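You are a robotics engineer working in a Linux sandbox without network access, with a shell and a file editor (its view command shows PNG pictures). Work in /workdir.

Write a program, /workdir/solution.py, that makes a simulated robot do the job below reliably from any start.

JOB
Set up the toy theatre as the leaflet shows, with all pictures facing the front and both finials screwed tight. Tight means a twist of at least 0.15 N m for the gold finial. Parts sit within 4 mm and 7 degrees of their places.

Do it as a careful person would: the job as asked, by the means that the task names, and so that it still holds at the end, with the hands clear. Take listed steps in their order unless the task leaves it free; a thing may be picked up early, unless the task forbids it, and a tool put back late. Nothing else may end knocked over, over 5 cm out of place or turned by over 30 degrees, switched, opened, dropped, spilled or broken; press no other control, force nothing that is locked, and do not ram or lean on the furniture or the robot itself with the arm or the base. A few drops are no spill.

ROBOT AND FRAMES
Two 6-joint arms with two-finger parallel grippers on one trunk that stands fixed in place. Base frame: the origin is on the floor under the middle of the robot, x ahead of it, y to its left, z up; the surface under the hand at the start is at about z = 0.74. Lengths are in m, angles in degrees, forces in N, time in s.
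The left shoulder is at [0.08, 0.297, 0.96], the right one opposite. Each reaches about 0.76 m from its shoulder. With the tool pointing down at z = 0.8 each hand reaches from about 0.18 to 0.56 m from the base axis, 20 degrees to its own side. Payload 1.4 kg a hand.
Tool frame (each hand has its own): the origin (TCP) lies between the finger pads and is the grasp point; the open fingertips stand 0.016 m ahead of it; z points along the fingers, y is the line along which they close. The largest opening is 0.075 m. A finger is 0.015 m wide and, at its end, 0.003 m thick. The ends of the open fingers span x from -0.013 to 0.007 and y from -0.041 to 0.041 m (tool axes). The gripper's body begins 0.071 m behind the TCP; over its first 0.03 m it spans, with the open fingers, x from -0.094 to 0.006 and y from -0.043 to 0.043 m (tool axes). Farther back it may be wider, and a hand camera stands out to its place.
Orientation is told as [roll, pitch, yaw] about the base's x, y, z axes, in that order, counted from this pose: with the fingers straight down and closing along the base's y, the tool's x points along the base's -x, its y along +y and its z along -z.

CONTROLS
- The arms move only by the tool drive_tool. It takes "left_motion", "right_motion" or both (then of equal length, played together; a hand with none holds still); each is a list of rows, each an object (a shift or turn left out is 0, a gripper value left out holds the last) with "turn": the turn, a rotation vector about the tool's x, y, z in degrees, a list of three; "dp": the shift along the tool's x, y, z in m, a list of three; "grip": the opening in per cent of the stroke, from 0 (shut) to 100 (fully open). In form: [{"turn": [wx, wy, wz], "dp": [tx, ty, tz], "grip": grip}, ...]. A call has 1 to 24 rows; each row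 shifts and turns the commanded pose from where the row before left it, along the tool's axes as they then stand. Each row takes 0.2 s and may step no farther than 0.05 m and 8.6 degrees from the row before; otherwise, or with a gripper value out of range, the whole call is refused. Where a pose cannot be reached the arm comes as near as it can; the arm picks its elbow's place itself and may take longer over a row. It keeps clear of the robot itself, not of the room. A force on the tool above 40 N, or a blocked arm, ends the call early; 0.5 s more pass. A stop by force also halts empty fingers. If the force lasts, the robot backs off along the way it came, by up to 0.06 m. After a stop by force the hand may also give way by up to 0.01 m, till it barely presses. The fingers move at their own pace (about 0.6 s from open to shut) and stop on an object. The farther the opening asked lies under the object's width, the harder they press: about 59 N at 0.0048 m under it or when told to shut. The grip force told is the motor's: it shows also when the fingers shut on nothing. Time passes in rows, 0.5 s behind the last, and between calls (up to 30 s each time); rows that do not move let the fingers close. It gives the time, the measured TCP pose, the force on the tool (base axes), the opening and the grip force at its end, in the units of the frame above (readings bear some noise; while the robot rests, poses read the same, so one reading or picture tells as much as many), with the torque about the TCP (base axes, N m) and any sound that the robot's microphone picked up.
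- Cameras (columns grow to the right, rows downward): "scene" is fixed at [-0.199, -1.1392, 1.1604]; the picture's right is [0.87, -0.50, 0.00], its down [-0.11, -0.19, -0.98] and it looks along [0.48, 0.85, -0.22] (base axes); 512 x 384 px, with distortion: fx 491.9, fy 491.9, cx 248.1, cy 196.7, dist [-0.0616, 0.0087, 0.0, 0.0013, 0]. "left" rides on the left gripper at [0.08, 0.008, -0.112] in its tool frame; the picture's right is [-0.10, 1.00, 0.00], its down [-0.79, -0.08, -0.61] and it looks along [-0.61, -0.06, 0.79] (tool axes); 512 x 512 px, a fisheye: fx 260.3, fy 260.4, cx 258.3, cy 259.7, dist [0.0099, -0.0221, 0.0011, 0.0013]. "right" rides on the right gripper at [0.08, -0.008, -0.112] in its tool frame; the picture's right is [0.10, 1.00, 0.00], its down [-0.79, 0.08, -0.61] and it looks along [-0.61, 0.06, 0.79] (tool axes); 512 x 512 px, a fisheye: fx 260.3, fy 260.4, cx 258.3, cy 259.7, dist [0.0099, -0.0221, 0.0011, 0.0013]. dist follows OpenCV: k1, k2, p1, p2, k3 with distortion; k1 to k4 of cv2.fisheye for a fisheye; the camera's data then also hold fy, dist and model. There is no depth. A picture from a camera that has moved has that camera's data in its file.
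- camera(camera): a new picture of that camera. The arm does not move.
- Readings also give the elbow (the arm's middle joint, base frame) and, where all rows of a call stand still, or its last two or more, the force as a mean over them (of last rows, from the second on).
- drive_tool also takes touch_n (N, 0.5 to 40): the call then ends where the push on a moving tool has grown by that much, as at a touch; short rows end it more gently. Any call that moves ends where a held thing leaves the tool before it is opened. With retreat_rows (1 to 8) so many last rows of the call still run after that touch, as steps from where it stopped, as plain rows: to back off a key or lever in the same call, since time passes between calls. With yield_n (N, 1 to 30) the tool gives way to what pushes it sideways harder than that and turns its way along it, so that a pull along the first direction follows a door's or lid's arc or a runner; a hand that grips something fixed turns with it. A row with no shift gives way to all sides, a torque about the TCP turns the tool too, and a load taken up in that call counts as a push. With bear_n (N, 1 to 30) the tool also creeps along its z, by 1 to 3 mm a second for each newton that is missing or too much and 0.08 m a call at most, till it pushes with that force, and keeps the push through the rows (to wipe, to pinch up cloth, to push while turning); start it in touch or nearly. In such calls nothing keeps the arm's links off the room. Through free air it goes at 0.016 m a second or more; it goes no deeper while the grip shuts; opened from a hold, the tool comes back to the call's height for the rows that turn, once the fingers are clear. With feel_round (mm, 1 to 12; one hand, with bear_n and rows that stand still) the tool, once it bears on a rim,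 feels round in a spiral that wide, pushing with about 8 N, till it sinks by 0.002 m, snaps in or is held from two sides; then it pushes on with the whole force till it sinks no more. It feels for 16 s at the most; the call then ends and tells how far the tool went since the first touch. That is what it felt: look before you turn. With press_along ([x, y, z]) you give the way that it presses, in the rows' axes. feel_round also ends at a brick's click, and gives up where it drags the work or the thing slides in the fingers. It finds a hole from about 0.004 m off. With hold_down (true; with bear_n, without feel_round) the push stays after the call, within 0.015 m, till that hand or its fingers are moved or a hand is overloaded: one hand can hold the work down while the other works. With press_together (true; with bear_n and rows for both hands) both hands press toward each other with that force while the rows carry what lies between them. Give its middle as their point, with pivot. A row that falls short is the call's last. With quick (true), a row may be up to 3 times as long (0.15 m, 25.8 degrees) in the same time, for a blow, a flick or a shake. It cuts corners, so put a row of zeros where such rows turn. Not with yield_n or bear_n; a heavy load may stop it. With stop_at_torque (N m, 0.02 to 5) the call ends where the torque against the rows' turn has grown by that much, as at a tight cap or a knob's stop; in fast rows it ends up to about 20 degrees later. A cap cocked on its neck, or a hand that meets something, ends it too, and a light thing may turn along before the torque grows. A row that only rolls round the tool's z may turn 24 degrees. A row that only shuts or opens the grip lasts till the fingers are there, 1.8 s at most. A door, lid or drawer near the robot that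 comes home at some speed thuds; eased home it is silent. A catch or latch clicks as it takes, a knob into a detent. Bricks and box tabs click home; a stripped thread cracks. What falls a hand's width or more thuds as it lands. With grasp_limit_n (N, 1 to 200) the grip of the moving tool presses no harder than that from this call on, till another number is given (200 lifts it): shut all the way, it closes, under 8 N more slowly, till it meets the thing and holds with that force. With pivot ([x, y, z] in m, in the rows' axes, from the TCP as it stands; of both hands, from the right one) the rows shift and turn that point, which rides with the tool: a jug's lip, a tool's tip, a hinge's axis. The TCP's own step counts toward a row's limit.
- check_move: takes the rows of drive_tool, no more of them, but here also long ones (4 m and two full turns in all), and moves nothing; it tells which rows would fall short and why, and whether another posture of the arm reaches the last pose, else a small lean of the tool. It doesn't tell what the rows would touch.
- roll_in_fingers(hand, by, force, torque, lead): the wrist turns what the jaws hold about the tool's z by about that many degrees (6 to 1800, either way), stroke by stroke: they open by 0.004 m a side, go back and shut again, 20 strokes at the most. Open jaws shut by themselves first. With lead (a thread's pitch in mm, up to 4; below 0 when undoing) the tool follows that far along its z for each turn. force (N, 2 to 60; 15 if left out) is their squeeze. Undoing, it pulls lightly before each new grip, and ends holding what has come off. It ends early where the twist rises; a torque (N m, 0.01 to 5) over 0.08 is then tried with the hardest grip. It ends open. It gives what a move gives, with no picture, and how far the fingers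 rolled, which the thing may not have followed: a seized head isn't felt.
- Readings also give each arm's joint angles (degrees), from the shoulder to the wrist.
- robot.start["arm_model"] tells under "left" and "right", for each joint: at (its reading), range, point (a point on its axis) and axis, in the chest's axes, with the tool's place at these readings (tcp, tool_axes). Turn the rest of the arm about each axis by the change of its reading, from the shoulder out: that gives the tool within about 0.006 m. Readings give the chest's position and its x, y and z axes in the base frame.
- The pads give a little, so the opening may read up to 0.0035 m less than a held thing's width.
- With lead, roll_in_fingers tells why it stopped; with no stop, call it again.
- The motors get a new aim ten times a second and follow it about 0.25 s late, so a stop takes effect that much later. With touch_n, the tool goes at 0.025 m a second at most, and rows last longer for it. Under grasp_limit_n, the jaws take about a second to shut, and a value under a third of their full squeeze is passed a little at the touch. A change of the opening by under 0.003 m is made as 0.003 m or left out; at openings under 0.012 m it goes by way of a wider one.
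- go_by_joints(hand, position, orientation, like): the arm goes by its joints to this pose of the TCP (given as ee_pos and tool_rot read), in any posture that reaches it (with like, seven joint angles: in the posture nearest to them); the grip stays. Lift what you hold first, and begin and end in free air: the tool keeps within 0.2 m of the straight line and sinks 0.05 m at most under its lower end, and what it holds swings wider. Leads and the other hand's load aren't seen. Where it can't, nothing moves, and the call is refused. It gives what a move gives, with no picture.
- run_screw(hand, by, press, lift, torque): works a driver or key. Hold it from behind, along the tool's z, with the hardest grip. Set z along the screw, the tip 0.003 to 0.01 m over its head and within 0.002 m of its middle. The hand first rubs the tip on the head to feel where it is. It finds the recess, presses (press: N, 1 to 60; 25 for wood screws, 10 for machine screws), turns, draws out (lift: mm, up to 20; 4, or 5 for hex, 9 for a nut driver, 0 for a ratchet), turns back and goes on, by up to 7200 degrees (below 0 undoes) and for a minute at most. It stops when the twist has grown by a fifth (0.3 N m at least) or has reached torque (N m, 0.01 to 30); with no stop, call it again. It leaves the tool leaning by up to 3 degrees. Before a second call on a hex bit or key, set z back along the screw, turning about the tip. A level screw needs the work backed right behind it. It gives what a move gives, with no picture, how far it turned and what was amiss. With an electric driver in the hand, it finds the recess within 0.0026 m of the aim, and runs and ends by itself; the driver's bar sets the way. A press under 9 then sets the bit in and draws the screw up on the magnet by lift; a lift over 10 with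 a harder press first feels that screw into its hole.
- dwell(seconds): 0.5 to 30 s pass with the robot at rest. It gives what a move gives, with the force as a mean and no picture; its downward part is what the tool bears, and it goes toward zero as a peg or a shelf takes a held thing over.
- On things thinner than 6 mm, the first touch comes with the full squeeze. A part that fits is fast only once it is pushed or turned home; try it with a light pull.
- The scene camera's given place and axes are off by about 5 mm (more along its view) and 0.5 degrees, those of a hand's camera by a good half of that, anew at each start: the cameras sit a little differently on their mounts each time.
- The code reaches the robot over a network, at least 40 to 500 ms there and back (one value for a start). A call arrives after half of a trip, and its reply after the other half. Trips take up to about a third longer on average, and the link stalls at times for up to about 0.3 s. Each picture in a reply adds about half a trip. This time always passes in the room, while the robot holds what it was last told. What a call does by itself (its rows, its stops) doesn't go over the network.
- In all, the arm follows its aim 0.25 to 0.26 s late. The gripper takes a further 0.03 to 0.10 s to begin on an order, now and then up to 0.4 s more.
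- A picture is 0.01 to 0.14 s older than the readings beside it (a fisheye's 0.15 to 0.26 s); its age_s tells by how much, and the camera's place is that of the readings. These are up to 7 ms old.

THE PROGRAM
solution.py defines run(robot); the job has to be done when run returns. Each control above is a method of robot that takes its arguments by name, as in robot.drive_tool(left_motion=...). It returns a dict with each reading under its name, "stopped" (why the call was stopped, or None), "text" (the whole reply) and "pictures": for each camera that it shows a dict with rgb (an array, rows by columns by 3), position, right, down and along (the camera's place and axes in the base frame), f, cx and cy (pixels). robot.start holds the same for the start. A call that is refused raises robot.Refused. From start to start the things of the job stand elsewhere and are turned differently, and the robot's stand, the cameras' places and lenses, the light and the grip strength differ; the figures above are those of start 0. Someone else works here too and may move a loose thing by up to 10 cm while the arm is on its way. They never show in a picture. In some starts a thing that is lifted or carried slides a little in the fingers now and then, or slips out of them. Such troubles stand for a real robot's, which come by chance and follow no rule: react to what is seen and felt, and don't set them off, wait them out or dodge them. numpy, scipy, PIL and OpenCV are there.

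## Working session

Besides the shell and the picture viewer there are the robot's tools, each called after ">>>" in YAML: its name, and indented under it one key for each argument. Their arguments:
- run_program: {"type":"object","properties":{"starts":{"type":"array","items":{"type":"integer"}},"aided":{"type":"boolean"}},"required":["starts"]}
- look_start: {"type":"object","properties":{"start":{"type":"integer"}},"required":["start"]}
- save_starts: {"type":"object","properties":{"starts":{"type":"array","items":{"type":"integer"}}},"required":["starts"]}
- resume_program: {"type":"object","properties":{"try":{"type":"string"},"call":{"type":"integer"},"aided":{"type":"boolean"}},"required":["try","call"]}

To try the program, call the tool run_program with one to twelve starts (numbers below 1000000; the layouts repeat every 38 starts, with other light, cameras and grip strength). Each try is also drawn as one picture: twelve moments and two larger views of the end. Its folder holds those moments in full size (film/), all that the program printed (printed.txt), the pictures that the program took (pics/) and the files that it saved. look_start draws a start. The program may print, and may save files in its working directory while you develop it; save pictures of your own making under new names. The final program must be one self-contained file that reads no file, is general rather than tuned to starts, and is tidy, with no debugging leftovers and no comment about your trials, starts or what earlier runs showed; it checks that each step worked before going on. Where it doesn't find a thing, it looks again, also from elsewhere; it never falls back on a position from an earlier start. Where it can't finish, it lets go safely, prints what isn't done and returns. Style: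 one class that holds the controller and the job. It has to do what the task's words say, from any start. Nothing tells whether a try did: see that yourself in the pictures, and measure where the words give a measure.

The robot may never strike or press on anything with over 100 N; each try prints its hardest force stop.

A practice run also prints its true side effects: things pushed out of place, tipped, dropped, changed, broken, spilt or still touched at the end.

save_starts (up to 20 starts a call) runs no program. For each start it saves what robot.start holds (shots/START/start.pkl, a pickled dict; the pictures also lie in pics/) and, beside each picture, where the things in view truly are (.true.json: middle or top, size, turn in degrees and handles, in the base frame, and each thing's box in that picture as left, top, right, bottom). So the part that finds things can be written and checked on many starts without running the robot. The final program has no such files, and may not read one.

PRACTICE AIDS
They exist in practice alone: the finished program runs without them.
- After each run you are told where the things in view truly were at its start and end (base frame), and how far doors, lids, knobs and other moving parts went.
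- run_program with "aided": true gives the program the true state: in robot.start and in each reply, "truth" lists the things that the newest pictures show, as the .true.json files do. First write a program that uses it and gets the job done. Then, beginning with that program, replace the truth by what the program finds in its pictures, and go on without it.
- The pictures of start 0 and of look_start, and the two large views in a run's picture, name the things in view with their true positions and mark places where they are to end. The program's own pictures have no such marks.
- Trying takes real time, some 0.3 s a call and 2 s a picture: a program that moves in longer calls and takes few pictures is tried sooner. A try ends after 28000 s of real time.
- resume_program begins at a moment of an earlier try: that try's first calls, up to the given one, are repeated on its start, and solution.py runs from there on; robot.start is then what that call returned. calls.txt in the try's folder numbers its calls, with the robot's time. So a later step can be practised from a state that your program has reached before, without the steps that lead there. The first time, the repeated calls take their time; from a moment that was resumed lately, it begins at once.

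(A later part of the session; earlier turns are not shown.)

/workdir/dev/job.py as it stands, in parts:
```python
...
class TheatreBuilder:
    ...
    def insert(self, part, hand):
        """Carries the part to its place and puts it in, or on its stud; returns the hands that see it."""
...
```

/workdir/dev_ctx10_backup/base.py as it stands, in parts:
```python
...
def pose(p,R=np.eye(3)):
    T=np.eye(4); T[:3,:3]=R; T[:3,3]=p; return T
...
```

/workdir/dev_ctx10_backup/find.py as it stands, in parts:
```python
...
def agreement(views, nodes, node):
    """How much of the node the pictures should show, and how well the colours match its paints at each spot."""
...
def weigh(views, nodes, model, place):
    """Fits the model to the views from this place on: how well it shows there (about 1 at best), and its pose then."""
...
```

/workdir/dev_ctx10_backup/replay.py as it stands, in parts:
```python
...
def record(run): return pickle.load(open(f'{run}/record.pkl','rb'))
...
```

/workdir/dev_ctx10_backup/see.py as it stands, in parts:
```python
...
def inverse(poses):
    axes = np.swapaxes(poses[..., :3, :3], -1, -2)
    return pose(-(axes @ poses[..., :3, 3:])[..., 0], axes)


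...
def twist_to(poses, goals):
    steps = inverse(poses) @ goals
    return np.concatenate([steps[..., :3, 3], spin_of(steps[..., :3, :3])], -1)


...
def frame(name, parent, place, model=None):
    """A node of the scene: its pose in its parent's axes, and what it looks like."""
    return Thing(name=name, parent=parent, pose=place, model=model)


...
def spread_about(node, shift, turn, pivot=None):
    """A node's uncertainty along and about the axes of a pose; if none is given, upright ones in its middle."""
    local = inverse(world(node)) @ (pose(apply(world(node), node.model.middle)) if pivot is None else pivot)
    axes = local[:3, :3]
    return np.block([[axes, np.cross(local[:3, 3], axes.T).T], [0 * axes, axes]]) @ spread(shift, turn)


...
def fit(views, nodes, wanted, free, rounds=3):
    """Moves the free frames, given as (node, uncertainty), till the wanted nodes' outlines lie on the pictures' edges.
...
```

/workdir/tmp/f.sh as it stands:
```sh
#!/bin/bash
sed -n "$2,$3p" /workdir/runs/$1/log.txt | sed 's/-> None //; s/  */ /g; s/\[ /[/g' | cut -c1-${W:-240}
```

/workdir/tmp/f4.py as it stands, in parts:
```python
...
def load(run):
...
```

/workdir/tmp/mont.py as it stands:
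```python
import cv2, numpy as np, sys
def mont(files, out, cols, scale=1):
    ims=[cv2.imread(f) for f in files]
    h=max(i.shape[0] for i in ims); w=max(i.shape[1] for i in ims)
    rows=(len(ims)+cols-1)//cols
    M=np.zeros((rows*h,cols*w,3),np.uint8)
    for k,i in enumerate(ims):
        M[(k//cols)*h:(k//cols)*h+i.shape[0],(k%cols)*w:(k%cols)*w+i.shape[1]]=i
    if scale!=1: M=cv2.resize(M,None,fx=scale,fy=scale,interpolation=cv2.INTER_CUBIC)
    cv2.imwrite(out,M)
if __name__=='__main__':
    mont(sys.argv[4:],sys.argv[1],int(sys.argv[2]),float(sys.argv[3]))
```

View /workdir/tmp/a.jpg

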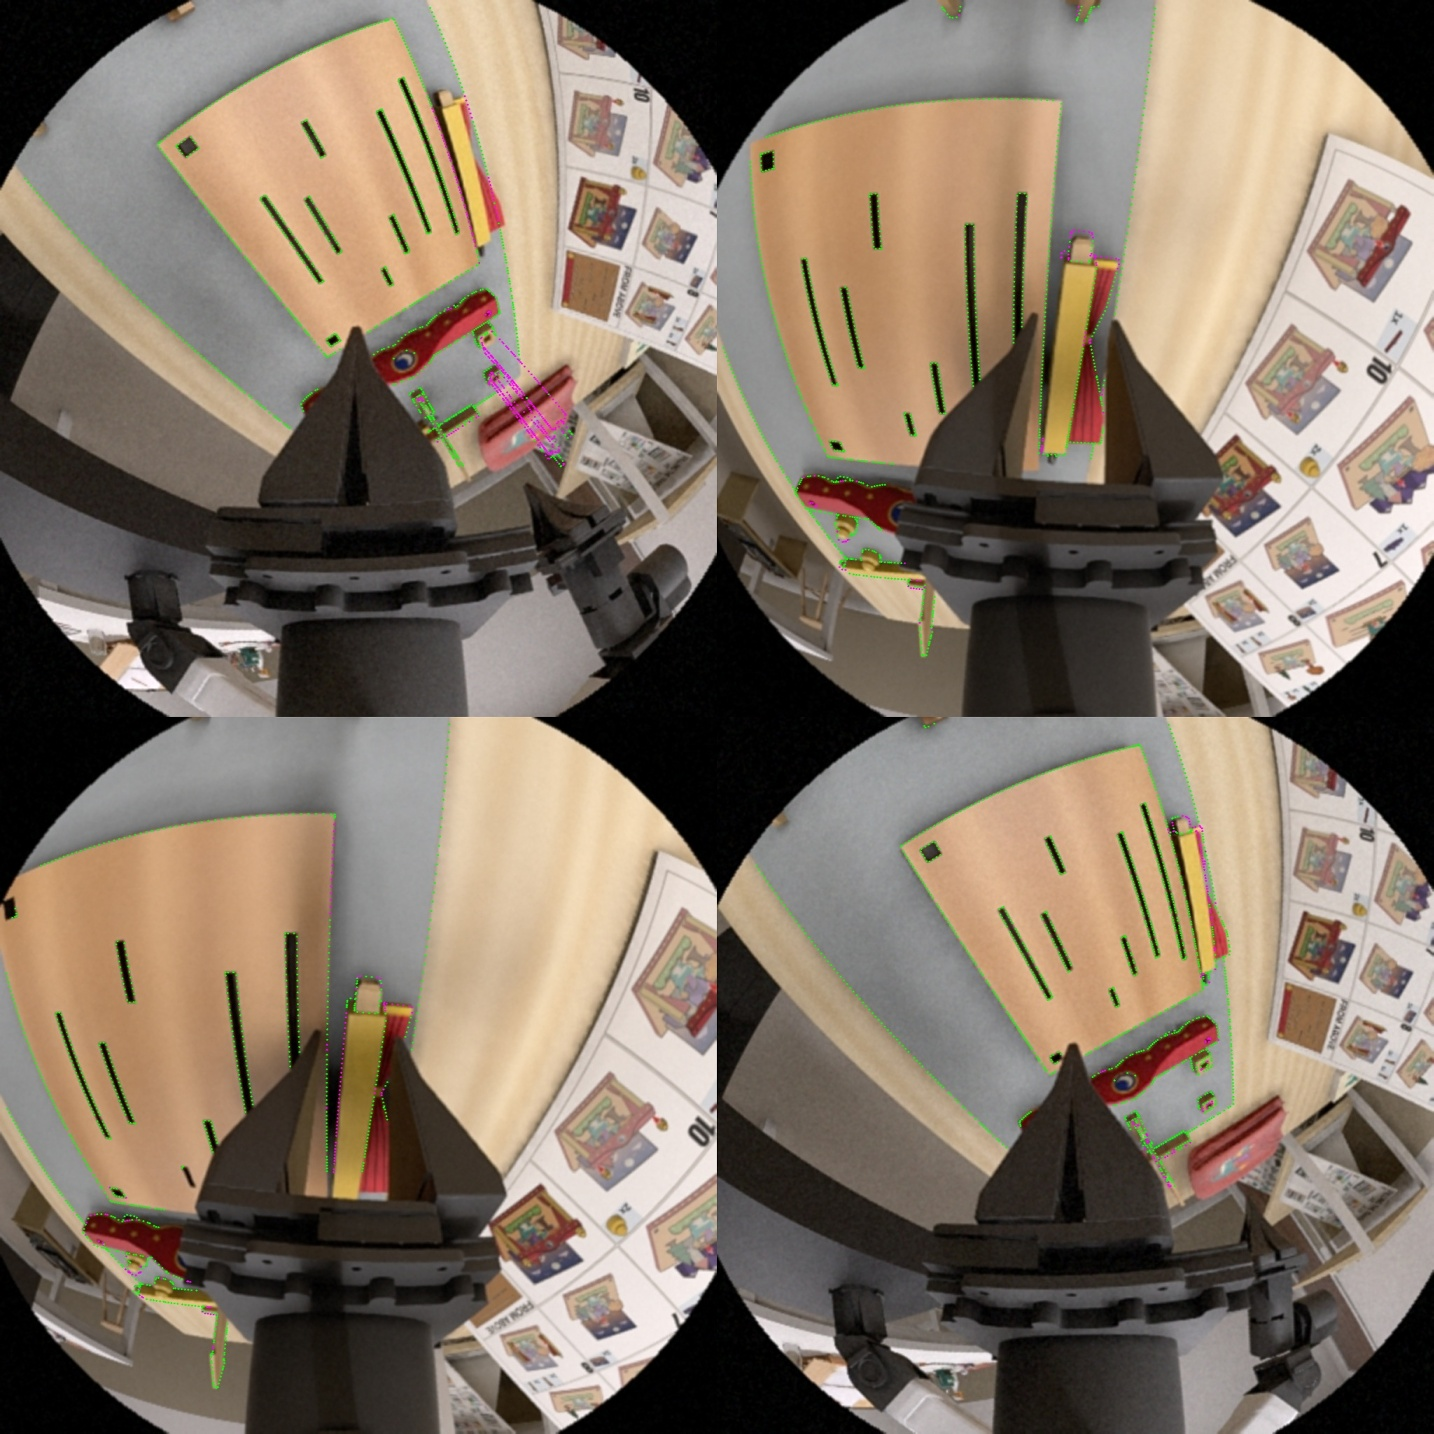

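```bash
cd /workdir && W=220 tmp/f.sh 035_start91 344 441 | grep -v "aim\|scan" ; cat dev/find.py
```

```text
== checkpoint 195 night sky t=382.9
#195 > install night sky
 #195 plan night sky 4.3 r4 1s
 #195 > take night sky thing
 #196 < set_opening right 0.018 3.6s F[-1.1 -0.2 -0.7] w17.8
 #196 > park left
 #197 < travel left [270. 360. 970.] -> True 2.7s F[0.1 -1.3 -0.8] w13.3 err[2.7 -1.9 0.6 -0.5 -0.5 -0.1]
 #197 < park -> True 2.7s 
 #198 < travel right [564.6 102.2 916.4] -> True 2.1s F[-7.5 -4.6 0.8] w17.8 err[0.9 -0.2 1.9 -0.3 -0.1 -0.3]
 #199 align ok 0.1s [(728, 0.8)] {'stage': (0, 0.0), 'night sky': (60, 0.93)} r[1.7 -0.6 -1. 0.2 0.1 0.3] pt[0. 0. -0. 0. 0. 0.1]
 seen 0.83 col 0.71 sh 0.93
 #200 < move right [564.9 116.3 902.3] 1.3s F[-1.8 -2.9 0. ] w17.8 err[0.7 -0.9 0.2 -0.1 0.2 -0.2]
 #201 align ok 0.1s [(784, 0.78)] {'stage': (0, 0.0), 'night sky': (80, 0.85)} r[0.8 0.1 -0.1 -0. 0. 0.1] pt[-0. 0. 0. -0. 0. -0.1]
 seen 0.84 col 0.64 sh 0.94
 #202 < move right [565. 138. 881.3] 1.6s F[-2.4 -0.6 1.1] w17.8 err[-0.1 0. -0.4 -0.1 0.3 -0.1]
 #203 align ok 0.1s [(769, 0.83)] {'stage': (0, 0.0), 'night sky': (96, 0.93)} r[0.4 -0.2 -0.2 0. 0. 0.1] pt[0. -0. 0.1 -0.1 0. -0. ]
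 seen 0.89 col 0.56 sh 0.93
 #204 < set_opening right 0 2.2s F[0.1 0.3 -0.4] w3.2
 #204 < take 16.6s 
 #205 drive_tool ! stopped in row 8 (right hand): the held thing left the tool; the commanded pose is now the measured one ['stopped in row 8 (right hand): the held thing left the tool; the commanded pose is now the meas
#205 !! move: stopped in row 8 (right hand): the held thing left the tool; the commanded pose is now the measured one
== checkpoint 205 RECOVER t=404.4
#206 < move left [272.4 358.2 1000.6] 4.4s F[-0.6 0.1 -2. ] w13.3 err[0.4 0.4 0.8 -0.1 -0.3 -0.1]
#207 < move right [566.8 117.5 932.5] 2.3s F[2.5 1.8 -0.3] w0.0 err[-0.3 0.4 -0.2 0. 0.1 -0.1]
#207 > search [night sky,left post,right post,arch] [[0.6 0.2 0.8]]
 #208 < set_opening left 0 1.1s F[-0.3 -0.5 -0.1] w0.0
 #209 < travel left [554. 252.8 928.3] -> True 2.1s F[-4.3 -0.3 -1.1] w0.0 err[-0.4 1.6 4.5 -0.3 0. 0.6]
 #210 align ok 0.2s [(1388, 0.81)] {'stage': (265, 0.98)} l[0.4 0.4 -0. -0. -0.3 -0.3]
 #211 < travel right [412.8 -393.7 916.3] -> True 3.3s F[0.6 -0.6 -1. ] w0.0 err[4.1 1.7 -1.9 0.3 0. -0. ]
 #212 align ok 0.2s [(629, 0.83)] {'stage': (111, 0.97)} r[-1.5 -0.9 0.4 0.2 -0.2 -0.3]
 #214 < travel right [543.5 -283.7 920.5] -> True 5.0s F[4.5 -1. 1.1] w0.0 err[-0.1 -2.7 1.9 0.3 0.1 -0.2]
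 #215 align ok 0.2s [(430, 0.85)] {'stage': (21, 0.86)} r[0.1 0.5 -0.4 0.1 0.1 0.2]
 #216 < travel left [406.7 -37.1 902. ] -> True 3.0s F[4.5 -4.9 1. ] w0.0 err[-0.4 -4.3 7.4 -0.9 -0.4 -0.6]
 #217 align ok 0.3s [(661, 0.79)] {'stage': (368, 0.8)} l[0.3 1. 0.9 -0.7 0.5 -0.1]
 #217 locate 4 views 62s night sky MISSING left post [-166.7 -122.4 -8.6] right post [-4.1 -372. 6.7] arch [-24.9 -170.3 10.1] right finial [-106.4 -312.9 -3.3] left finial [-120.4 -235.5 -3.7]
 #218 < travel left [570. 276.4 913.7] -> True 18.9s F[-4.1 -1.2 -2. ] w0.0 err[2. -2.3 2.1 -0.5 -0.2 -0.1]
 #219 align ok 0.3s [(1319, 0.77)] {'stage': (206, 0.75)} l[0.4 0.7 1.8 -0. -0.1 -0. ]
 #220 < travel left [295.2 -76.8 899.8] -> True 4.0s F[-1.7 3.1 -0.7] w0.0 err[3.2 -2.2 3.6 -0.3 0. -0.1]
 #221 align ok 0.3s [(1269, 0.89)] {'stage': (294, 0.99)} l[-1. -0.1 0.4 0.4 -0.2 0. ]
 #222 < travel left [369.9 255.9 912.4] -> True 2.5s F[-0.7 -0.7 -0.9] w0.0 err[1.8 -3.4 0.4 -0.4 -0.1 0.3]
 #223 align ok 0.2s [(1527, 0.82)] {'stage': (276, 0.95)} l[-0.1 -1.9 -0.4 0.5 -0.1 0.3]
 #225 < travel right [546.1 -424.5 923.9] -> True 4.8s F[4.2 0.5 0.3] w0.0 err[1.1 0.6 2.3 -0.2 -0.2 0.1]
 #226 align ok 0.2s [(360, 0.86)] {'stage': (0, 0.0)} r[-3.6 -1.5 1.3 -0.1 0. -0.2]
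 #226 locate 8 views 4s night sky MISSING
 #227 < travel left [554.6 6.7 942.5] -> True 5.3s F[-5.3 4.1 -1.7] w0.0 err[2.3 -0.6 6.9 -0.7 -0.4 0.5]
 #228 align ok 0.2s [(1064, 0.78)] {'stage': (393, 0.65)} l[1.4 -0.5 -0. -0. -0. -0.1]
 #229 < travel right [421. -328.7 928.8] -> True 2.9s F[0. 0.2 0.1] w0.0 err[0. -4.6 -1. -0.2 0.2 -0.1]
 #230 align ok 0.2s [(963, 0.83)] {'stage': (286, 0.92)} r[0.6 -0.8 0. -0.1 -0.1 0.1]
 #231 < travel left [427.5 113.1 923.6] -> True 2.5s F[4.2 -3.5 0.9] w0.0 err[2.5 -4.3 1.6 -0.5 -0.2 -0.6]
 #232 align ok 0.2s [(1212, 0.77)] {'stage': (219, 0.83)} l[-0.4 -0.4 -0.2 -0. 0. -0.1]
 #232 locate 11 views 6s night sky MISSING
#232 < search 146.0s 
#232 > install night sky
#232 !! install: the night sky isn't found
from arm import *


# ---------------------------------------------------------------- searching pictures

def likeness(colours, paints):
    """How much the colours look like these paints, from 0 to 1; shade and sheen count less than hue."""
    miss, tones = tone(colours) - TONES[paints], TONES[paints]
    vivid, ray = length(tones[..., :2]), unit(tones[..., :2] + 1e-6)
    paler = np.sum(miss[..., :2] * ray, -1) / (0.05 + 0.22 * vivid)
    other = (miss[..., 0] * ray[..., 1] - miss[..., 1] * ray[..., 0]) / (0.05 + 0.07 * vivid)
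    return (1 + (paler ** 2 + other ** 2 + (miss[..., 2] / 0.35) ** 2) / 6) ** -3 * (paints != PAINT['unknown'])


def resting(model, up):
    """The model's pose with this side up, its middle over the origin and its lowest point at height 0."""
    axes = Rotation.align_vectors([Z], [up])[0].as_matrix()
    skin = model.skin @ axes.T
    return pose(-np.r_[(axes @ model.middle)[:2], skin[:, 2].min()], axes)


def stencil(model, rest):
    """Points that are seen from above on the resting model, their paints, and points on the floor around it."""
    skin = apply(rest, model.skin)
    pitch = max(2 * MM, np.sqrt(np.prod(np.ptp(skin, axis=0)[:2]) / 160))
    low, high = skin.min(0) - 3 * pitch, skin.max(0) + 3 * pitch
    grid = np.mgrid[low[0]:high[0]:pitch, low[1]:high[1]:pitch, 0:1].reshape(3, -1).T
    rays = unit(grid - 2 * Z)
    face, depth = cast(2 * Z, rays, apply(rest, model.faces))
    apart = cKDTree(skin[:, :2]).query(grid[:, :2])[0]
    rim = grid[(face < 0) & (apart > 5 * MM) & (apart < 5 * MM + 1.2 * pitch)]
    return (2 * Z + rays * depth[:, None])[face >= 0], model.paints[face[face >= 0]], rim[::len(rim) // 40 + 1]


def backdrop(view, nodes):
    """The view at half size: its colours, how well the known things explain them, and the points of these that it shows."""
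    grid = np.mgrid[0:view.rgb.shape[0]:2, 0:view.rgb.shape[1]:2].transpose(1, 2, 0)[..., ::-1] + 0.0
    colours = view.rgb[::2, ::2]
    _, behind, depths = (each.reshape(grid.shape[:2]) for each in look_along(view, grid.reshape(-1, 2), nodes))
    explained = np.max([likeness(colours, np.roll(behind, step, axis)) for step in (-1, 1) for axis in (0, 1)], 0)
    return Thing(view=view, colours=colours, explained=explained,
                 floors=world(view.eye)[:3, 3] + to_rays(view, grid) * depths[..., None],
                 clear=in_picture(view, grid) & (behind != PAINT['hand']) & (depths < 0.55))


def suggest(back, model, ups, turns, most):
    """Poses at which the model, lying on the known things, would explain colours that these don't explain."""
    view, floors, origin = back.view, back.floors, world(back.view.eye)[:3, 3]
    own = np.unique(model.paints)
    evidence = np.stack([(likeness(back.colours, paint) - back.explained) * back.clear for paint in own] + [0.0 * back.clear])
    evidence[own.size] = -np.maximum(evidence[np.flatnonzero(own != PAINT['board'])].max(0), 0)
    evidence = ndimage.gaussian_filter(evidence, (0, 0.8, 0.8))
    evidence[:, [0, -1]] = evidence[:, :, [0, -1]] = 0
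    scored = []
    for up in ups:
        rest = resting(model, up)
        points, paints, rim = stencil(model, rest)
        layers = np.r_[np.searchsorted(own, paints), np.full(len(rim), own.size)]
        weights = np.r_[np.full(len(points), 1 / len(points)), np.full(len(rim), 0.8 / len(rim))]
        main = np.bincount(layers[:len(points)], paints != PAINT['board']).argmax()
        anchors = points[layers[:len(points)] == main]
        anchors = anchors[len(anchors) // 8::len(anchors) // 4 + 1]
        pitch = max(3 * MM, model.radius / 16)
        seeds = floors[(evidence[main] > 0.25) & (floors[..., 2] < TABLE_HEIGHT + 0.035)]
        seeds = seeds[thin_out(seeds[:, :2], pitch)][:, None]
        seeds = seeds + (origin - seeds) * anchors[:, 2:] / (origin[2] - seeds[..., 2:])
        for turn in turns if len(seeds) else ():
            middles = (seeds - anchors @ spin(turn * Z).T).reshape(-1, 3)
            poses = pose(middles[thin_out(middles, pitch)], spin(turn * Z))
            cells = to_pixels(view, apply(inverse(world(view.eye)) @ poses, np.r_[points, rim])) / 2
            cells = np.clip(np.round(cells).astype(int), 0, np.array(floors.shape[1::-1]) - 1)
            scores = evidence[layers, cells[..., 1], cells[..., 0]] @ weights
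            scored += [(scores[k], id(up), poses[k] @ rest) for k in np.argsort(-scores)[:4] if scores[k] > 0.1]
    chosen = []
    for score, kind, place in sorted(scored, key=lambda each: -each[0]):
        if len(chosen) < most and not any(kind == other and alike(model, place, taken, 0.5) for _, other, taken in chosen):
            chosen.append((score, kind, place))
    return [(score, place) for score, _, place in chosen]


def alike(model, first, second, within):
    """Whether the model fills the same space at two poses, within this share of its size."""
    apart = cKDTree(apply(first, model.skin)).query(apply(second, model.skin[::8]))[0]
    return np.percentile(apart, 95) < within * (0.3 * model.radius + 0.015)


def shows(result, node):
    """Whether a fit found the node's outline, as far as the pictures should show it."""
    return result.count[node.name] < 25 or result.share[node.name] > 0.4


def agreement(views, nodes, node):
    """How much of the node the pictures should show, and how well the colours match its paints at each spot."""
    seen, matches = [], [np.zeros(1)]
    for view in views:
        pixels = project(view, apply(world(node), node.model.skin[::3]))
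        pixels = pixels[thin_out(pixels, 3)]
        inside = pixels[in_picture(view, pixels)]
        owners, paints, _ = look_along(view, inside, nodes)
        own = (owners == [each is node for each in nodes].index(True)) & (paints != PAINT['unknown'])
        seen.append(own.sum() / len(pixels))
        if own.any():
            matches.append(likeness(sample(view.rgb, inside[None, own])[0], paints[own]))
    return max(seen), np.concatenate(matches)


def weigh(views, nodes, model, place):
    """Fits the model to the views from this place on: how well it shows there (about 1 at best), and its pose then."""
    trial = frame('trial', None, place, model)
    for shift, turn, rounds in ((6, 8, 3), (2, 4, 2)):
        result = fit(views, nodes + [trial], [trial], [(trial, spread_about(trial, shift, turn))], rounds)
        count, share = result.count['trial'], result.share['trial']
        if share < 0.2:
            return 0.0, trial.pose
    seen, colours = agreement(views, nodes + [trial], trial)
    sunk = max(0, TABLE_HEIGHT - apply(trial.pose, model.skin)[:, 2].min())
    return share * count / (count + 8) + 0.6 * colours.mean() - 0.5 * max(0, 0.5 - seen) - 25 * sunk, trial.pose


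def sightings(backs, nodes, guide, ups):
    """The different poses at which the views seem to show the guide, with their scores."""
    views, turns = [back.view for back in backs], np.arange(0, 360, 10) * DEG
    guesses = [(*guess, back.view) for back in backs for guess in suggest(back, guide, ups, turns, 6)]
    found = []
    for worth, place, view in sorted(guesses, key=lambda each: -each[0])[:24]:
        sight = world(view.eye)[:3, 3] - apply(place, guide.middle)
        for raised in (place, shifted(place, 0.016 * sight / sight[2]))[:2 if worth > 0.3 else 1]:
            if not any(score > 1 and alike(guide, raised, taken, 0.15) for score, taken in found):
                found.append(weigh(views, nodes, guide, raised))
    found.sort(key=lambda each: -each[0])
    return [(score, place) for k, (score, place) in enumerate(found)
            if score > 0.4 and not any(alike(guide, place, taken, 0.1) for _, taken in found[:k])]


def readings_of(views, nodes, part, place):
    """The scores and the poses of the likeliest ways in which the part can be turned at this place."""
    def colours(trial):
        return np.sum(np.minimum(agreement(views, nodes + [trial], trial)[1], 0.45) - 0.15)

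    trials = [frame('trial', None, place @ mixup, part.model) for mixup in part.mixups]
    return [weigh(views, nodes, part.model, trial.pose) for trial in sorted(trials, key=colours)[-3:]]


def clash(first, first_place, second, second_place):
    """Whether two parts would fill the same space."""
    apart = cKDTree(apply(first_place, first.model.skin)).query(apply(second_place, second.model.skin))[0]
    return (apart < 4 * MM).sum() > 0.3 * min(len(first.model.skin), len(second.model.skin))
```

```bash
cd /workdir/runs/035_start91/ov && python ../../../tmp/mont.py /workdir/tmp/a.jpg 2 0.7 203_right.jpg 210_left.jpg 219_left.jpg 223_left.jpg; grep -n "#205" ../log.txt | cut -c1-900; cd /workdir; python - <<'EOF'
import sys,pickle; sys.path.insert(0,'/workdir/dev')
from off import *
import __main__; __main__.Thing=Thing
L,C=pickle.load(open('runs/035_start91/record.pkl','rb'))
for c in C:
    if 203<=c[0]<=207 and c[1]!='camera': print(c[0],c[1],str(c[2])[:600],{k:v for k,v in c[3].items() if k.startswith('right') and 'joint' not in k and 'elbow' not in k})
l=[x for x in L if x['n']==203][0]; print(inverse(l['poses']['night sky'])@l['tool'])
EOF
```

```text
363:   #205 drive_tool ! stopped in row 8 (right hand): the held thing left the tool; the commanded pose is now the measured one ['stopped in row 8 (right hand): the held thing left the tool; the commanded pose is now the measured one']
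364:#205 !! move: stopped in row 8 (right hand): the held thing left the tool; the commanded pose is now the measured one
204 drive_tool {'right_motion': [{'grip': 0.0}]} {'right_ee_pos': [0.5577, 0.1445, 0.8869], 'right_tool_rot': [-1.1, -75.9, 91.7], 'right_wrist_force': [0.1, 0.3, -0.4], 'right_mean force': [-4.84, -3.05, 0.27], 'right_ft_torque': [-0.04, -0.01, 0.2], 'right_width': 0.0032, 'right_grip_force': 55.7}
205 drive_tool {'right_motion': [{'dp': [-0.0053, -0.0001, -0.0014], 'turn': [-0.0, -0.02, -0.03]}, {'dp': [-0.0053, -0.0, -0.0014], 'turn': [-0.0, -0.02, -0.03]}, {'dp': [-0.0052, -0.0001, -0.0013], 'turn': [-0.0, -0.02, -0.02]}, {'dp': [-0.0053, -0.0001, -0.0014], 'turn': [-0.0, -0.03, -0.03]}, {'dp': [-0.0053, -0.0001, -0.0014], 'turn': [-0.0, -0.02, -0.03]}, {'dp': [-0.0053, -0.0001, -0.0014], 'turn': [-0.0, -0.02, -0.03]}, {'dp': [-0.0053, -0.0001, -0.0013], 'turn': [-0.0, -0.02, -0.03]}, {'dp': [0.0, 0.0, -0.0], 'turn': [-0.0, 0.0, 0.0]}]} {'right_ee_pos': [0.5594, 0.1445, 0.9167], 'right_tool_rot': [-3.2, -75.8, 93.5], 'right_wrist_force': [0.7, 0.2, 0.3], 'right_ft_torque': [0.0, 0.01, -0.03], 'right_width': 0.0, 'right_grip_force': 42.3}
206 drive_tool {'left_motion': [{'dp': [-0.0001, -0.0004, -0.0053], 'turn': [0.03, -0.06, 0.04]}, {'dp': [-0.0001, -0.0003, -0.0053], 'turn': [0.03, -0.06, 0.04]}, {'dp': [-0.0002, -0.0004, -0.0053], 'turn': [0.03, -0.07, 0.04]}, {'dp': [-0.0001, -0.0003, -0.0053], 'turn': [0.03, -0.06, 0.04]}, {'dp': [-0.0001, -0.0004, -0.0053], 'turn': [0.03, -0.06, 0.04]}, {'dp': [-0.0002, -0.0004, -0.0054], 'turn': [0.03, -0.06, 0.05]}, {'dp': [0.0, 0.0, 0.0], 'turn': [0.0, -0.0, -0.0]}]} {'right_ee_pos': [0.5594, 0.1444, 0.9168], 'right_tool_rot': [-3.1, -75.8, 93.5], 'right_wrist_force': [0.4, -0.5, 0.5], 'right_ft_torque':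 [0.05, 0.0, 0.02], 'right_width': 0.0, 'right_grip_force': 42.4}
207 drive_tool {'right_motion': [{'dp': [-0.0029, 0.0001, -0.0047], 'turn': [-0.04, -0.01, -0.02]}, {'dp': [-0.003, 0.0001, -0.0046], 'turn': [-0.04, -0.01, -0.03]}, {'dp': [-0.0029, 0.0002, -0.0047], 'turn': [-0.03, -0.02, -0.02]}, {'dp': [-0.0029, 0.0001, -0.0047], 'turn': [-0.04, -0.01, -0.02]}, {'dp': [-0.003, 0.0001, -0.0046], 'turn': [-0.04, -0.01, -0.02]}, {'dp': [-0.0029, 0.0001, -0.0047], 'turn': [-0.04, -0.01, -0.03]}, {'dp': [-0.0, 0.0, 0.0], 'turn': [0.0, -0.0, 0.0]}]} {'right_ee_pos': [0.5589, 0.1233, 0.9374], 'right_tool_rot': [-2.6, -75.8, 92.9], 'right_wrist_force': [2.5, 1.8, -0.3], 'right_ft_torque': [-0.01, 0.03, -0.02], 'right_width': 0.0, 'right_grip_force': 42.1}
[[-0.  -1.   0.   0. ]
 [-0.3  0.   1.  -0.1]
 [-1.   0.  -0.3  0.1]
 [ 0.   0.   0.   1. ]]
```

View /workdir/tmp/a.jpg

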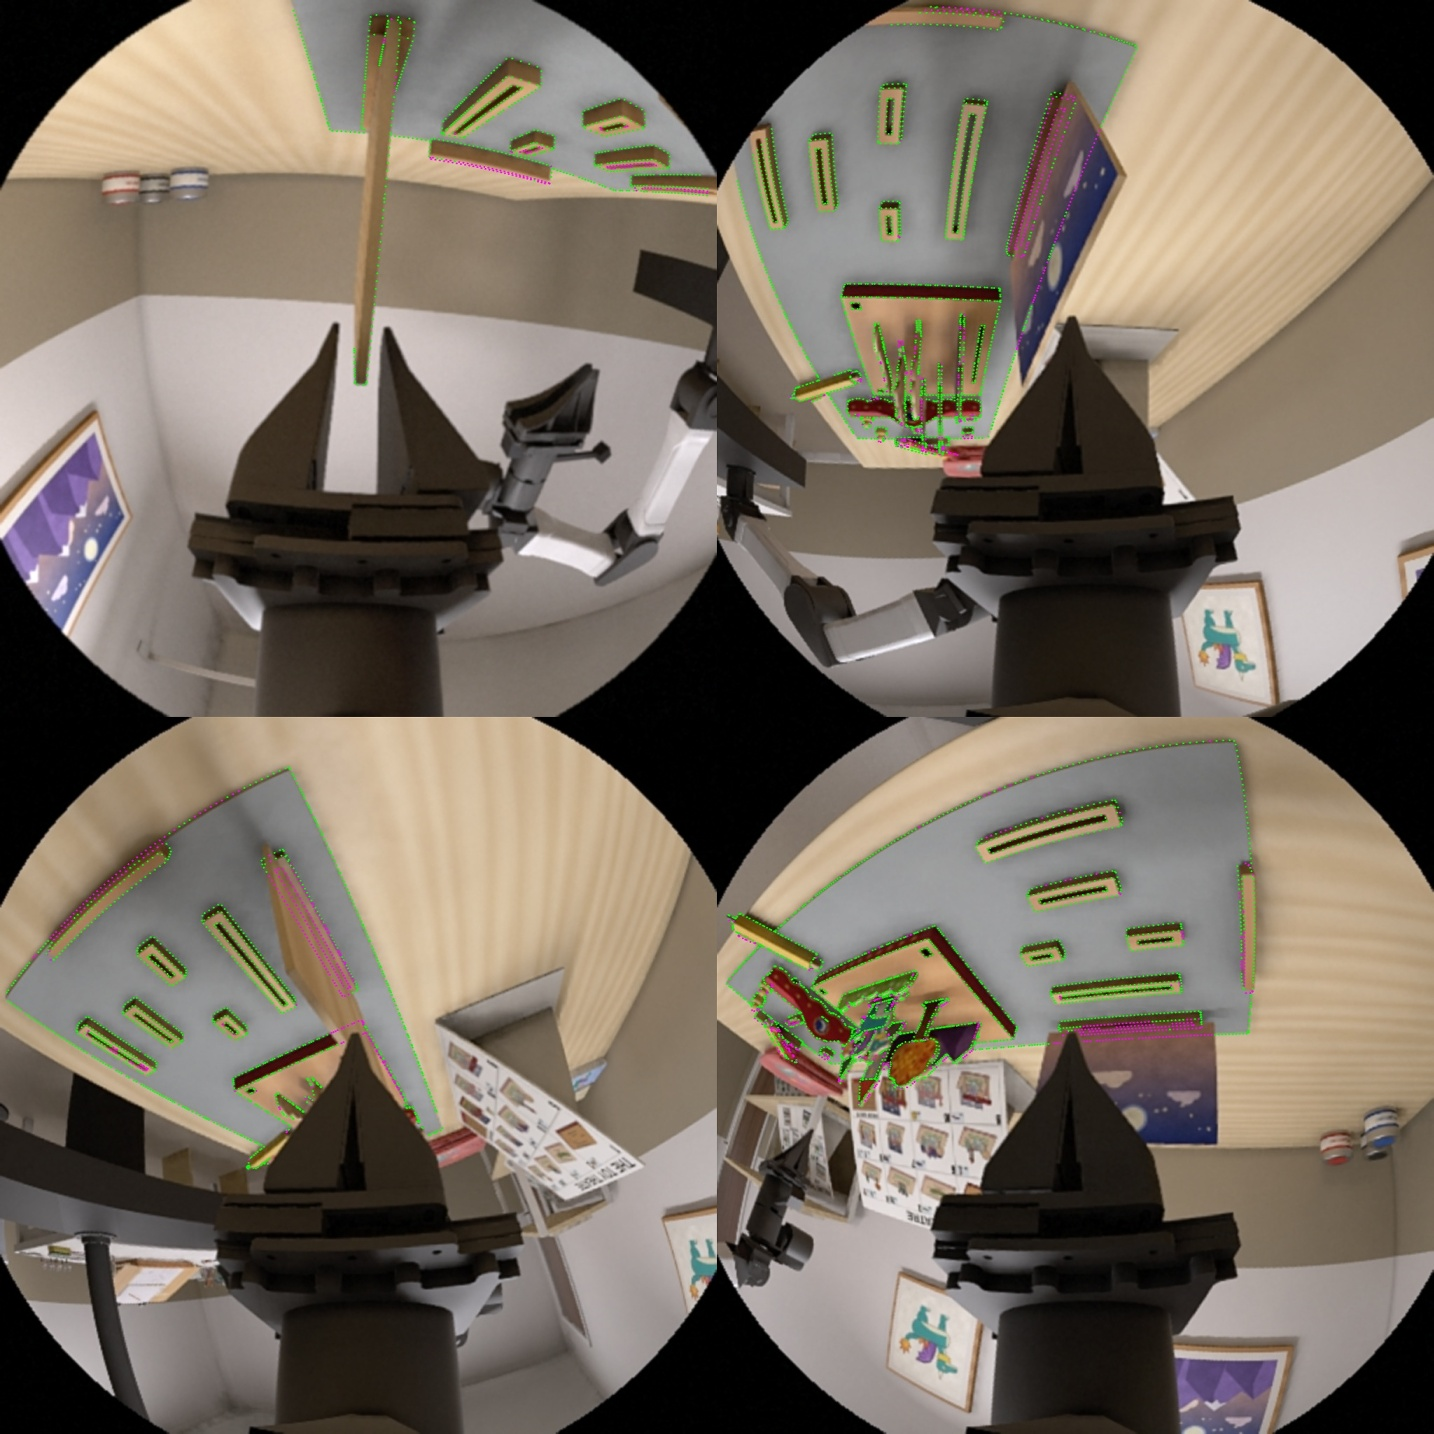

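```bash
cd /workdir && cat dev/off.py && cat > tmp/v3.py <<'EOF'
import sys,pickle; sys.path.insert(0,'/workdir/dev')
from off import *
import __main__; __main__.Thing=Thing
for n in (217,232):
    parts,views,nodes=pickle.load(open(f'runs/035_start91/views_{n}.pkl','rb'))
    sky=[p for p in parts if p.name=='night sky'][0]
    nodes=[x for x in nodes if x is not sky]; board=nodes[0]
    place=board.pose@sky.homes[0]
    trial = frame('trial', None, place, sky.model)
    for shift, turn, rounds in ((6, 8, 3), (2, 4, 2)):
        result = fit(views, nodes + [trial], [trial], [(trial, spread_about(trial, shift, turn))], rounds)
        print(n,result.count['trial'], result.share['trial'], twist_to(place,trial.pose)*np.r_[[1e3]*3,[57.3]*3])
    seen,col=agreement(views,nodes+[trial],trial); print(seen,col.mean(), weigh(views,nodes,sky.model,place)[0])
    for v in views:
        trial.pose=place; r=fit([v], nodes + [trial], [trial], [(trial, spread_about(trial, 1, 3))], 3); s,c=agreement([v],nodes+[trial],trial); print('  ',r.count['trial'],round(r.share['trial'],2),round(s,2),c.mean().round(2), twist_to(place,trial.pose)*np.r_[[1e3]*3,[57.3]*3])
EOF
python tmp/v3.py
```

```text
import sys,pickle,glob,time; sys.path.insert(0,'/workdir/dev')
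from job import *
import job
np.set_printoptions(precision=1,suppress=True,linewidth=200)
def state(path):
    if not path.endswith('.pkl'): path=sorted(glob.glob(f'/workdir/runs/{path}/state_*.pkl'))[-1]
    else: path='/workdir/runs/'+path
    d=TheatreBuilder.__new__(TheatreBuilder); vars(d).update(pickle.load(open(path,'rb'))); renew(d); return d
def put(h,T,opening=None):
    h.joints=joints_for(h,T)[0]; h.tool.pose=true_tool(h,h.joints); h.read=h.aim=to_links(h,h.joints).tool
    if opening is not None:
        h.opening=opening
        for f,s in zip(h.fingers,(1,-1)): f.pose=pose(s*opening/2*Y)
def hold(d,p,H):
    p.parent,p.pose=H.hand.tool,inverse(H.pose); H.hand.held=p; H.hand.width=H.width; put(H.hand,H.hand.tool.pose,H.width)
def fake_travel(d):
    def travel(h,g):
        ok=d.route(h,g) is not None
        if ok: put(h,g)
        else: print('   no route')
        return ok
    d.travel=travel
def renew(d):
    fresh = make_parts(); d.P = {p.name: p for p in d.parts}; d.parts = [d.P[f.name] for f in fresh]
    for f, p in zip(fresh, d.parts):
        for k, v in vars(f).items():
            if k not in ('parent', 'pose', 'done') or not hasattr(p, k): setattr(p, k, [d.P[x.name] for x in v] if k == 'bearers' else v)
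        p.grips = make_grips(p)
    if d.table.parent is not None:
        d.table.parent, d.table.pose = None, d.board.pose
        for p in d.parts: p.done = p.parent is d.stage
        for h in d.hands: h.squeeze = h.twist = 0
217 606 0.5528052805280528 [-0.1 -0.2  0.6 -0.1  0.1 -0.1]
217 610 0.5573770491803278 [-0.1 -0.1  0.6 -0.1  0.1 -0.1]
0.9464285714285714 0.36359847314925836 0.7683208961872896
   445 0.53 0.93 0.37 [-0.  -0.3  0.2 -0.1  0.2 -0.2]
   46 0.63 0.38 0.32 [ 1.2 -0.9  0.1 -0.8 -1.   0.1]
   0 0.0 0.0 0.0 [0. 0. 0. 0. 0. 0.]
   116 0.52 0.17 0.31 [-0.6 -0.2  0.1 -0.4  0.4  0.4]
232 1680 0.4976190476190476 [-0.  -0.4  0.5 -0.2  0.2 -0.2]
232 1679 0.4973198332340679 [ 0.  -0.4  0.5 -0.2  0.2 -0.2]
0.9443826473859844 0.3766541537262683 0.7209539623009655
   445 0.53 0.93 0.37 [-0.  -0.3  0.2 -0.1  0.2 -0.2]
   41 0.61 0.33 0.28 [ 1.  -0.3  0.  -0.2 -0.8 -0. ]
   0 0.0 0.0 0.0 [0. 0. 0. 0. 0. 0.]
   116 0.52 0.17 0.31 [-0.6 -0.2  0.1 -0.4  0.4  0.4]
   185 0.52 0.75 0.53 [ 0.2 -0.1 -0.   0.1  0.1 -0.2]
   15 0.0 0.02 0.03 [ 0.1 -0.1  0.  -0.1 -0.1  0.1]
   248 0.46 0.61 0.32 [ 0.2 -0.7  0.6 -0.3 -0.  -0.5]
   3 1.0 0.03 0.37 [-0.  -0.4 -0.  -0.3  0.  -0. ]
   34 1.0 0.39 0.69 [-0.4 -0.2  0.  -0.2  0.3 -0.2]
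   137 0.55 0.75 0.3 [ 0.8  0.3  0.   0.2 -0.6 -0. ]
   444 0.44 0.93 0.35 [-0.2  0.1  0.9  0.1  0.2 -0.1]
```

```bash
cd /workdir && sed -n 175,410p dev/see.py
```

```text
    walls = (walls * np.sign(volume)[:, None, None]).astype(np.float32)
    nearest, depth = np.full(len(rays), -1), np.full(len(rays), 9.0)
    for start in range(0, len(rays), 2000):
        some = rays[start:start + 2000].astype(np.float32)
        inside = (some @ walls[:, 0].T > 0) & (some @ walls[:, 1].T >= 0) & (some @ walls[:, 2].T >= 0)
        ray, face = np.divmod(np.flatnonzero(inside), len(faces))
        far = np.abs(volume[face]) / np.sum(some[ray] * walls[face].sum(1), 1)
        order = np.argsort(-far)
        nearest[start + ray[order]], depth[start + ray[order]] = face[order], far[order]
    return nearest, depth


# ---------------------------------------------------------------- frames and pictures

def frame(name, parent, place, model=None):
    """A node of the scene: its pose in its parent's axes, and what it looks like."""
    return Thing(name=name, parent=parent, pose=place, model=model)


def world(node):
    return node.pose if node.parent is None else world(node.parent) @ node.pose


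def attach(node, parent):
    node.parent, node.pose = parent, inverse(world(parent)) @ world(node)


@contextmanager
def supposing(*changes):
    """Lets nodes stand elsewhere for a while; each change is a node, its parent and its pose."""
    before = [(node, node.parent, node.pose) for node, _, _ in changes]
    for node, parent, place in changes:
        node.parent, node.pose = parent, place
    yield
    for node, parent, place in before:
        node.parent, node.pose = parent, place


def frozen(node):
    return frame(node.name, None, world(node), node.model)


def spread_about(node, shift, turn, pivot=None):
    """A node's uncertainty along and about the axes of a pose; if none is given, upright ones in its middle."""
    local = inverse(world(node)) @ (pose(apply(world(node), node.model.middle)) if pivot is None else pivot)
    axes = local[:3, :3]
    return np.block([[axes, np.cross(local[:3, 3], axes.T).T], [0 * axes, axes]]) @ spread(shift, turn)


def tone(rgb):
    """Two hues that shading doesn't change, and the brightness."""
    red, green, blue = np.moveaxis(np.log(np.maximum(rgb, 0) + 12.0), -1, 0)
    return np.stack([red - green, blue - green, 0.2 * (red + green + blue)], -1)


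TONES = tone(np.array(list(PAINTS.values()), float))


def make_view(picture, eye, blinds=()):
    """A picture taken from the frame 'eye', with its colours balanced on the grey of the board."""
    view = Thing(eye=eye, blinds=list(blinds), rgb=cv2.GaussianBlur(picture['rgb'].astype(np.float32), (0, 0), 0.6),
                 focal=np.array([picture['f'], picture['fy']]), centre=np.array([picture['cx'], picture['cy']]),
                 lens=np.r_[picture['dist'][3::-1], 1.0])
    spots = np.mgrid[0.2:0.72:0.015, -0.5:0.5:0.015, TABLE_HEIGHT:1].reshape(3, -1).T
    pixels = project(view, spots)
    colours = sample(view.rgb, pixels[None])[0][in_picture(view, pixels, 20)]
    greys = colours[(colours.max(1) < 1.22 * colours.min(1)) & (colours.min(1) > 70)]
    if len(greys) > 40:
        view.rgb *= 135 / np.median(greys, 0)
    return view


def to_pixels(view, points):
    """Pixels of points given in the camera's axes (fisheye)."""
    radius = np.hypot(points[..., 0], points[..., 1]) + 1e-12
    angle = np.arctan2(radius, points[..., 2])
    return points[..., :2] * (angle * np.polyval(view.lens, angle ** 2) / radius)[..., None] * view.focal + view.centre


def project(view, points):
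    return to_pixels(view, apply(inverse(world(view.eye)), points))


def to_rays(view, pixels):
    """World directions of pixels."""
    flat = (pixels - view.centre) / view.focal
    radius = np.linalg.norm(flat, axis=-1, keepdims=True)
    angle = radius
    for _ in range(6):
        angle = radius / np.polyval(view.lens, np.minimum(angle, 1.4) ** 2)
    return np.concatenate([unit(flat) * np.sin(angle), np.cos(angle)], -1) @ world(view.eye)[:3, :3].T


def in_picture(view, pixels, margin=4):
    return ((pixels > margin) & (pixels < np.array(view.rgb.shape[1::-1]) - 1 - margin)).all(-1) & (
        np.linalg.norm(pixels - view.centre, axis=-1) < 1.08 * view.focal[0] - margin)


def sample(image, pixels):
    pixels = pixels.astype(np.float32)
    return cv2.remap(image, pixels[..., 0], pixels[..., 1], cv2.INTER_CUBIC, borderMode=cv2.BORDER_REPLICATE)


def look_along(view, pixels, nodes):
    """What the model shows at these pixels: the index of the node (-1: none), the paint and the distance."""
    origin, rays = world(view.eye)[:3, 3], to_rays(view, pixels)
    owners, paints, depths = np.full(len(rays), -1), np.full(len(rays), PAINT['unknown']), np.full(len(rays), 9.0)
    for index, node in enumerate(nodes + view.blinds):
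        place = world(node)
        middle = apply(place, node.model.middle) - origin
        some = np.flatnonzero(middle @ middle - np.maximum(rays @ middle, 0) ** 2 < node.model.radius ** 2)
        if len(some):
            face, depth = cast(origin, rays[some], apply(place, node.model.faces))
            nearer = depth < depths[some]
            some = some[nearer]
            owners[some], paints[some], depths[some] = index, node.model.paints[face[nearer]], depth[nearer]
    return owners, paints, depths


def outlines(view, nodes, wanted):
    """The visible points of the wanted nodes' edges at which two different paints meet."""
    found = []
    for node in wanted:
        points = apply(inverse(world(view.eye)) @ world(node), node.model.points)
        runs = node.model.runs @ (inverse(world(view.eye)) @ world(node))[:3, :3].T
        pixels = to_pixels(view, points)
        along = to_pixels(view, points + MM * runs) - pixels
        keep = np.flatnonzero(in_picture(view, pixels) & (np.linalg.norm(along, axis=1) > 0.12))
        found.append((np.full(len(keep), [n is node for n in nodes].index(True)), node.model.points[keep],
                      pixels[keep], unit(along[keep, ::-1] * (1, -1)), np.linalg.norm(points[keep], axis=1)))
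    owner, points, pixels, normals, depth = (np.concatenate(each) for each in zip(*found))
    owners, paints, depths = (each.reshape(2, -1) for each in
                              look_along(view, np.r_[pixels - 0.6 * normals, pixels + 0.6 * normals], nodes))
    own = (owners == owner) & (np.abs(depths - depth) < 0.006 + 0.03 * depth)
    hidden = (depths < depth - 0.003) & ~own
    keep = np.flatnonzero(own.any(0) & ~hidden.any(0) & (paints[0] != paints[1]))
    keep = keep[thin_out(np.c_[pixels[keep] / 2.5, paints[:, keep].T], 1)]
    return Thing(view=view, owner=owner[keep], points=points[keep], pixels=pixels[keep], normals=normals[keep],
                 paints=paints[:, keep], nodes=nodes)


def find_steps(marks, reach, most=5):
    """Searches the picture across each outline point for steps in colour like the expected one."""
    offsets = np.arange(-reach - 2, reach + 2.1, 0.5)
    lines = marks.pixels[:, None] + offsets[:, None] * marks.normals[:, None]
    along = marks.normals[:, None, ::-1] * (1, -1)
    colours = sum(sample(marks.view.rgb, lines + side * along) for side in (-1, 0, 1)) / 3
    light = np.maximum(colours, 0) ** 1.5
    slope = light[:, 4:-2] - light[:, 2:-4]
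    slope = np.linalg.norm(slope - 0.6 * slope.mean(-1, keepdims=True), axis=-1)
    before, here, after = slope[:, :-2], slope[:, 1:-1], slope[:, 2:]
    peak = (here > before) & (here >= after)
    places = offsets[4:-4] + 0.25 * peak * (after - before) / (2 * here - before - after + 1e-9)
    tones = tone(colours)
    seen = tones[:, 7:-1] - tones[:, 1:-7]
    expected = (TONES[marks.paints[1]] - TONES[marks.paints[0]])[:, None]
    shaded = expected + np.clip(seen - expected, -0.2, 0.2) * Z
    size = np.linalg.norm(seen, axis=-1)
    alike = np.clip(np.sum(unit(seen) * unit(shaded), -1), 0, 1) ** 2
    alike[(marks.paints == PAINT['unknown']).any(0)] = 0.5
    enough = np.clip(0.3 * np.linalg.norm(expected, axis=-1), 0.08, 0.3)
    merit = peak * alike * size ** 2 / (size ** 2 + enough ** 2) * in_picture(marks.view, lines[:, 4:-4], 1)
    best = np.argsort(-merit, 1)[:, :most]
    return np.take_along_axis(places, best, 1), np.take_along_axis(merit, best, 1)


def offsets_of(all_marks):
    """How far across its edge each outline point now lies from where it was marked (pixels)."""
    result = []
    for marks in all_marks:
        back = inverse(world(marks.view.eye))
        poses = np.array([back @ world(node) for node in marks.nodes])[marks.owner]
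        points = np.einsum('nij,nj->ni', poses[:, :3, :3], marks.points) + poses[:, :3, 3]
        result.append(np.sum((to_pixels(marks.view, points) - marks.pixels) * marks.normals, 1))
    return np.concatenate(result)


def fit(views, nodes, wanted, free, rounds=3):
    """Moves the free frames, given as (node, uncertainty), till the wanted nodes' outlines lie on the pictures' edges.

    Returns for each wanted node the number of its outline points and the share of them that was found."""
    starts = [node.pose for node, _ in free]
    ends = np.cumsum([doubt.shape[1] for _, doubt in free])

    def place(values):
        for (node, doubt), start, some in zip(free, starts, np.split(values, ends[:-1])):
            node.pose = nudge(start, doubt @ some)

    values, unity = np.zeros(ends[-1]), np.eye(ends[-1])
    chance = np.random.default_rng(0)
    covariance = unity
    for round_ in range(rounds):
        all_marks = [outlines(view, nodes, wanted) for view in views]
        owner = np.concatenate([marks.owner for marks in all_marks])
        found = np.zeros(len(owner), bool)
        if len(owner) == 0:
            break
        slopes = []
        for step in unity:
            place(values + 0.01 * step)
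            slopes.append(offsets_of(all_marks) / 0.01)
        slopes = np.array(slopes).T
        doubt = np.linalg.norm(slopes, axis=1) * 0.25 ** round_
        reach = int(np.clip(2.5 * np.percentile(doubt, 85), 3, 45))
        steps, merits = (np.concatenate(each) for each in zip(*(find_steps(marks, reach) for marks in all_marks
                                                                if len(marks.owner))))

        def settle(change, widths):
            for width in widths:
                misses = steps - (slopes @ change)[:, None]
                weights = merits * np.exp(-0.5 * (misses / width) ** 2)
                total = weights.sum(1)
                trust = total / (total + 0.1) * np.minimum(1, total + 0.3) / (2 * width) ** 2
                normal = slopes.T @ (trust[:, None] * slopes) + unity
                pull = slopes.T @ (trust * np.sum(weights * misses, 1) / (total + 1e-9))
                change = change + np.linalg.solve(normal, pull - values - change)
            return weights.max(1).sum() - np.sum((values + change) ** 2), change, normal, misses

        tries = [(0 * values, reach / 2), (0 * values, 1.5)]
        if round_ == 0 and reach > 4:
            guesses = chance.normal(size=(1500, len(values)))
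            some = chance.permutation(len(steps))[:300]
            misses = steps[some] - (guesses @ slopes[some].T)[..., None]
            worth = np.max(merits[some] * np.exp(-0.5 * (misses / (reach / 8 + 1)) ** 2), -1).sum(1)
            tries += [(guess, reach / 8 + 1) for guess in guesses[np.argsort(-worth)[:10]]]
        _, change, normal, misses = max((settle(guess, np.geomspace(width, 0.8, 12)) for guess, width in tries),
                                        key=lambda each: each[0])
        values, covariance = values + change, np.linalg.inv(normal)
        place(values)
        found = ((np.abs(misses) < 1.2) & (merits > 0.15)).any(1)
    by_view = np.split(found, np.cumsum([len(marks.owner) for marks in all_marks])[:-1])
    mine = {node.name: owner == [n is node for n in nodes].index(True) for node in wanted}
    return Thing(count={name: int(own.sum()) for name, own in mine.items()},
                 share={name: float(found[own].sum() / max(1, own.sum())) for name, own in mine.items()},
                 by_view=[(len(some), some.sum() / max(1, len(some))) for some in by_view],
                 covariance=covariance, values=values)
```

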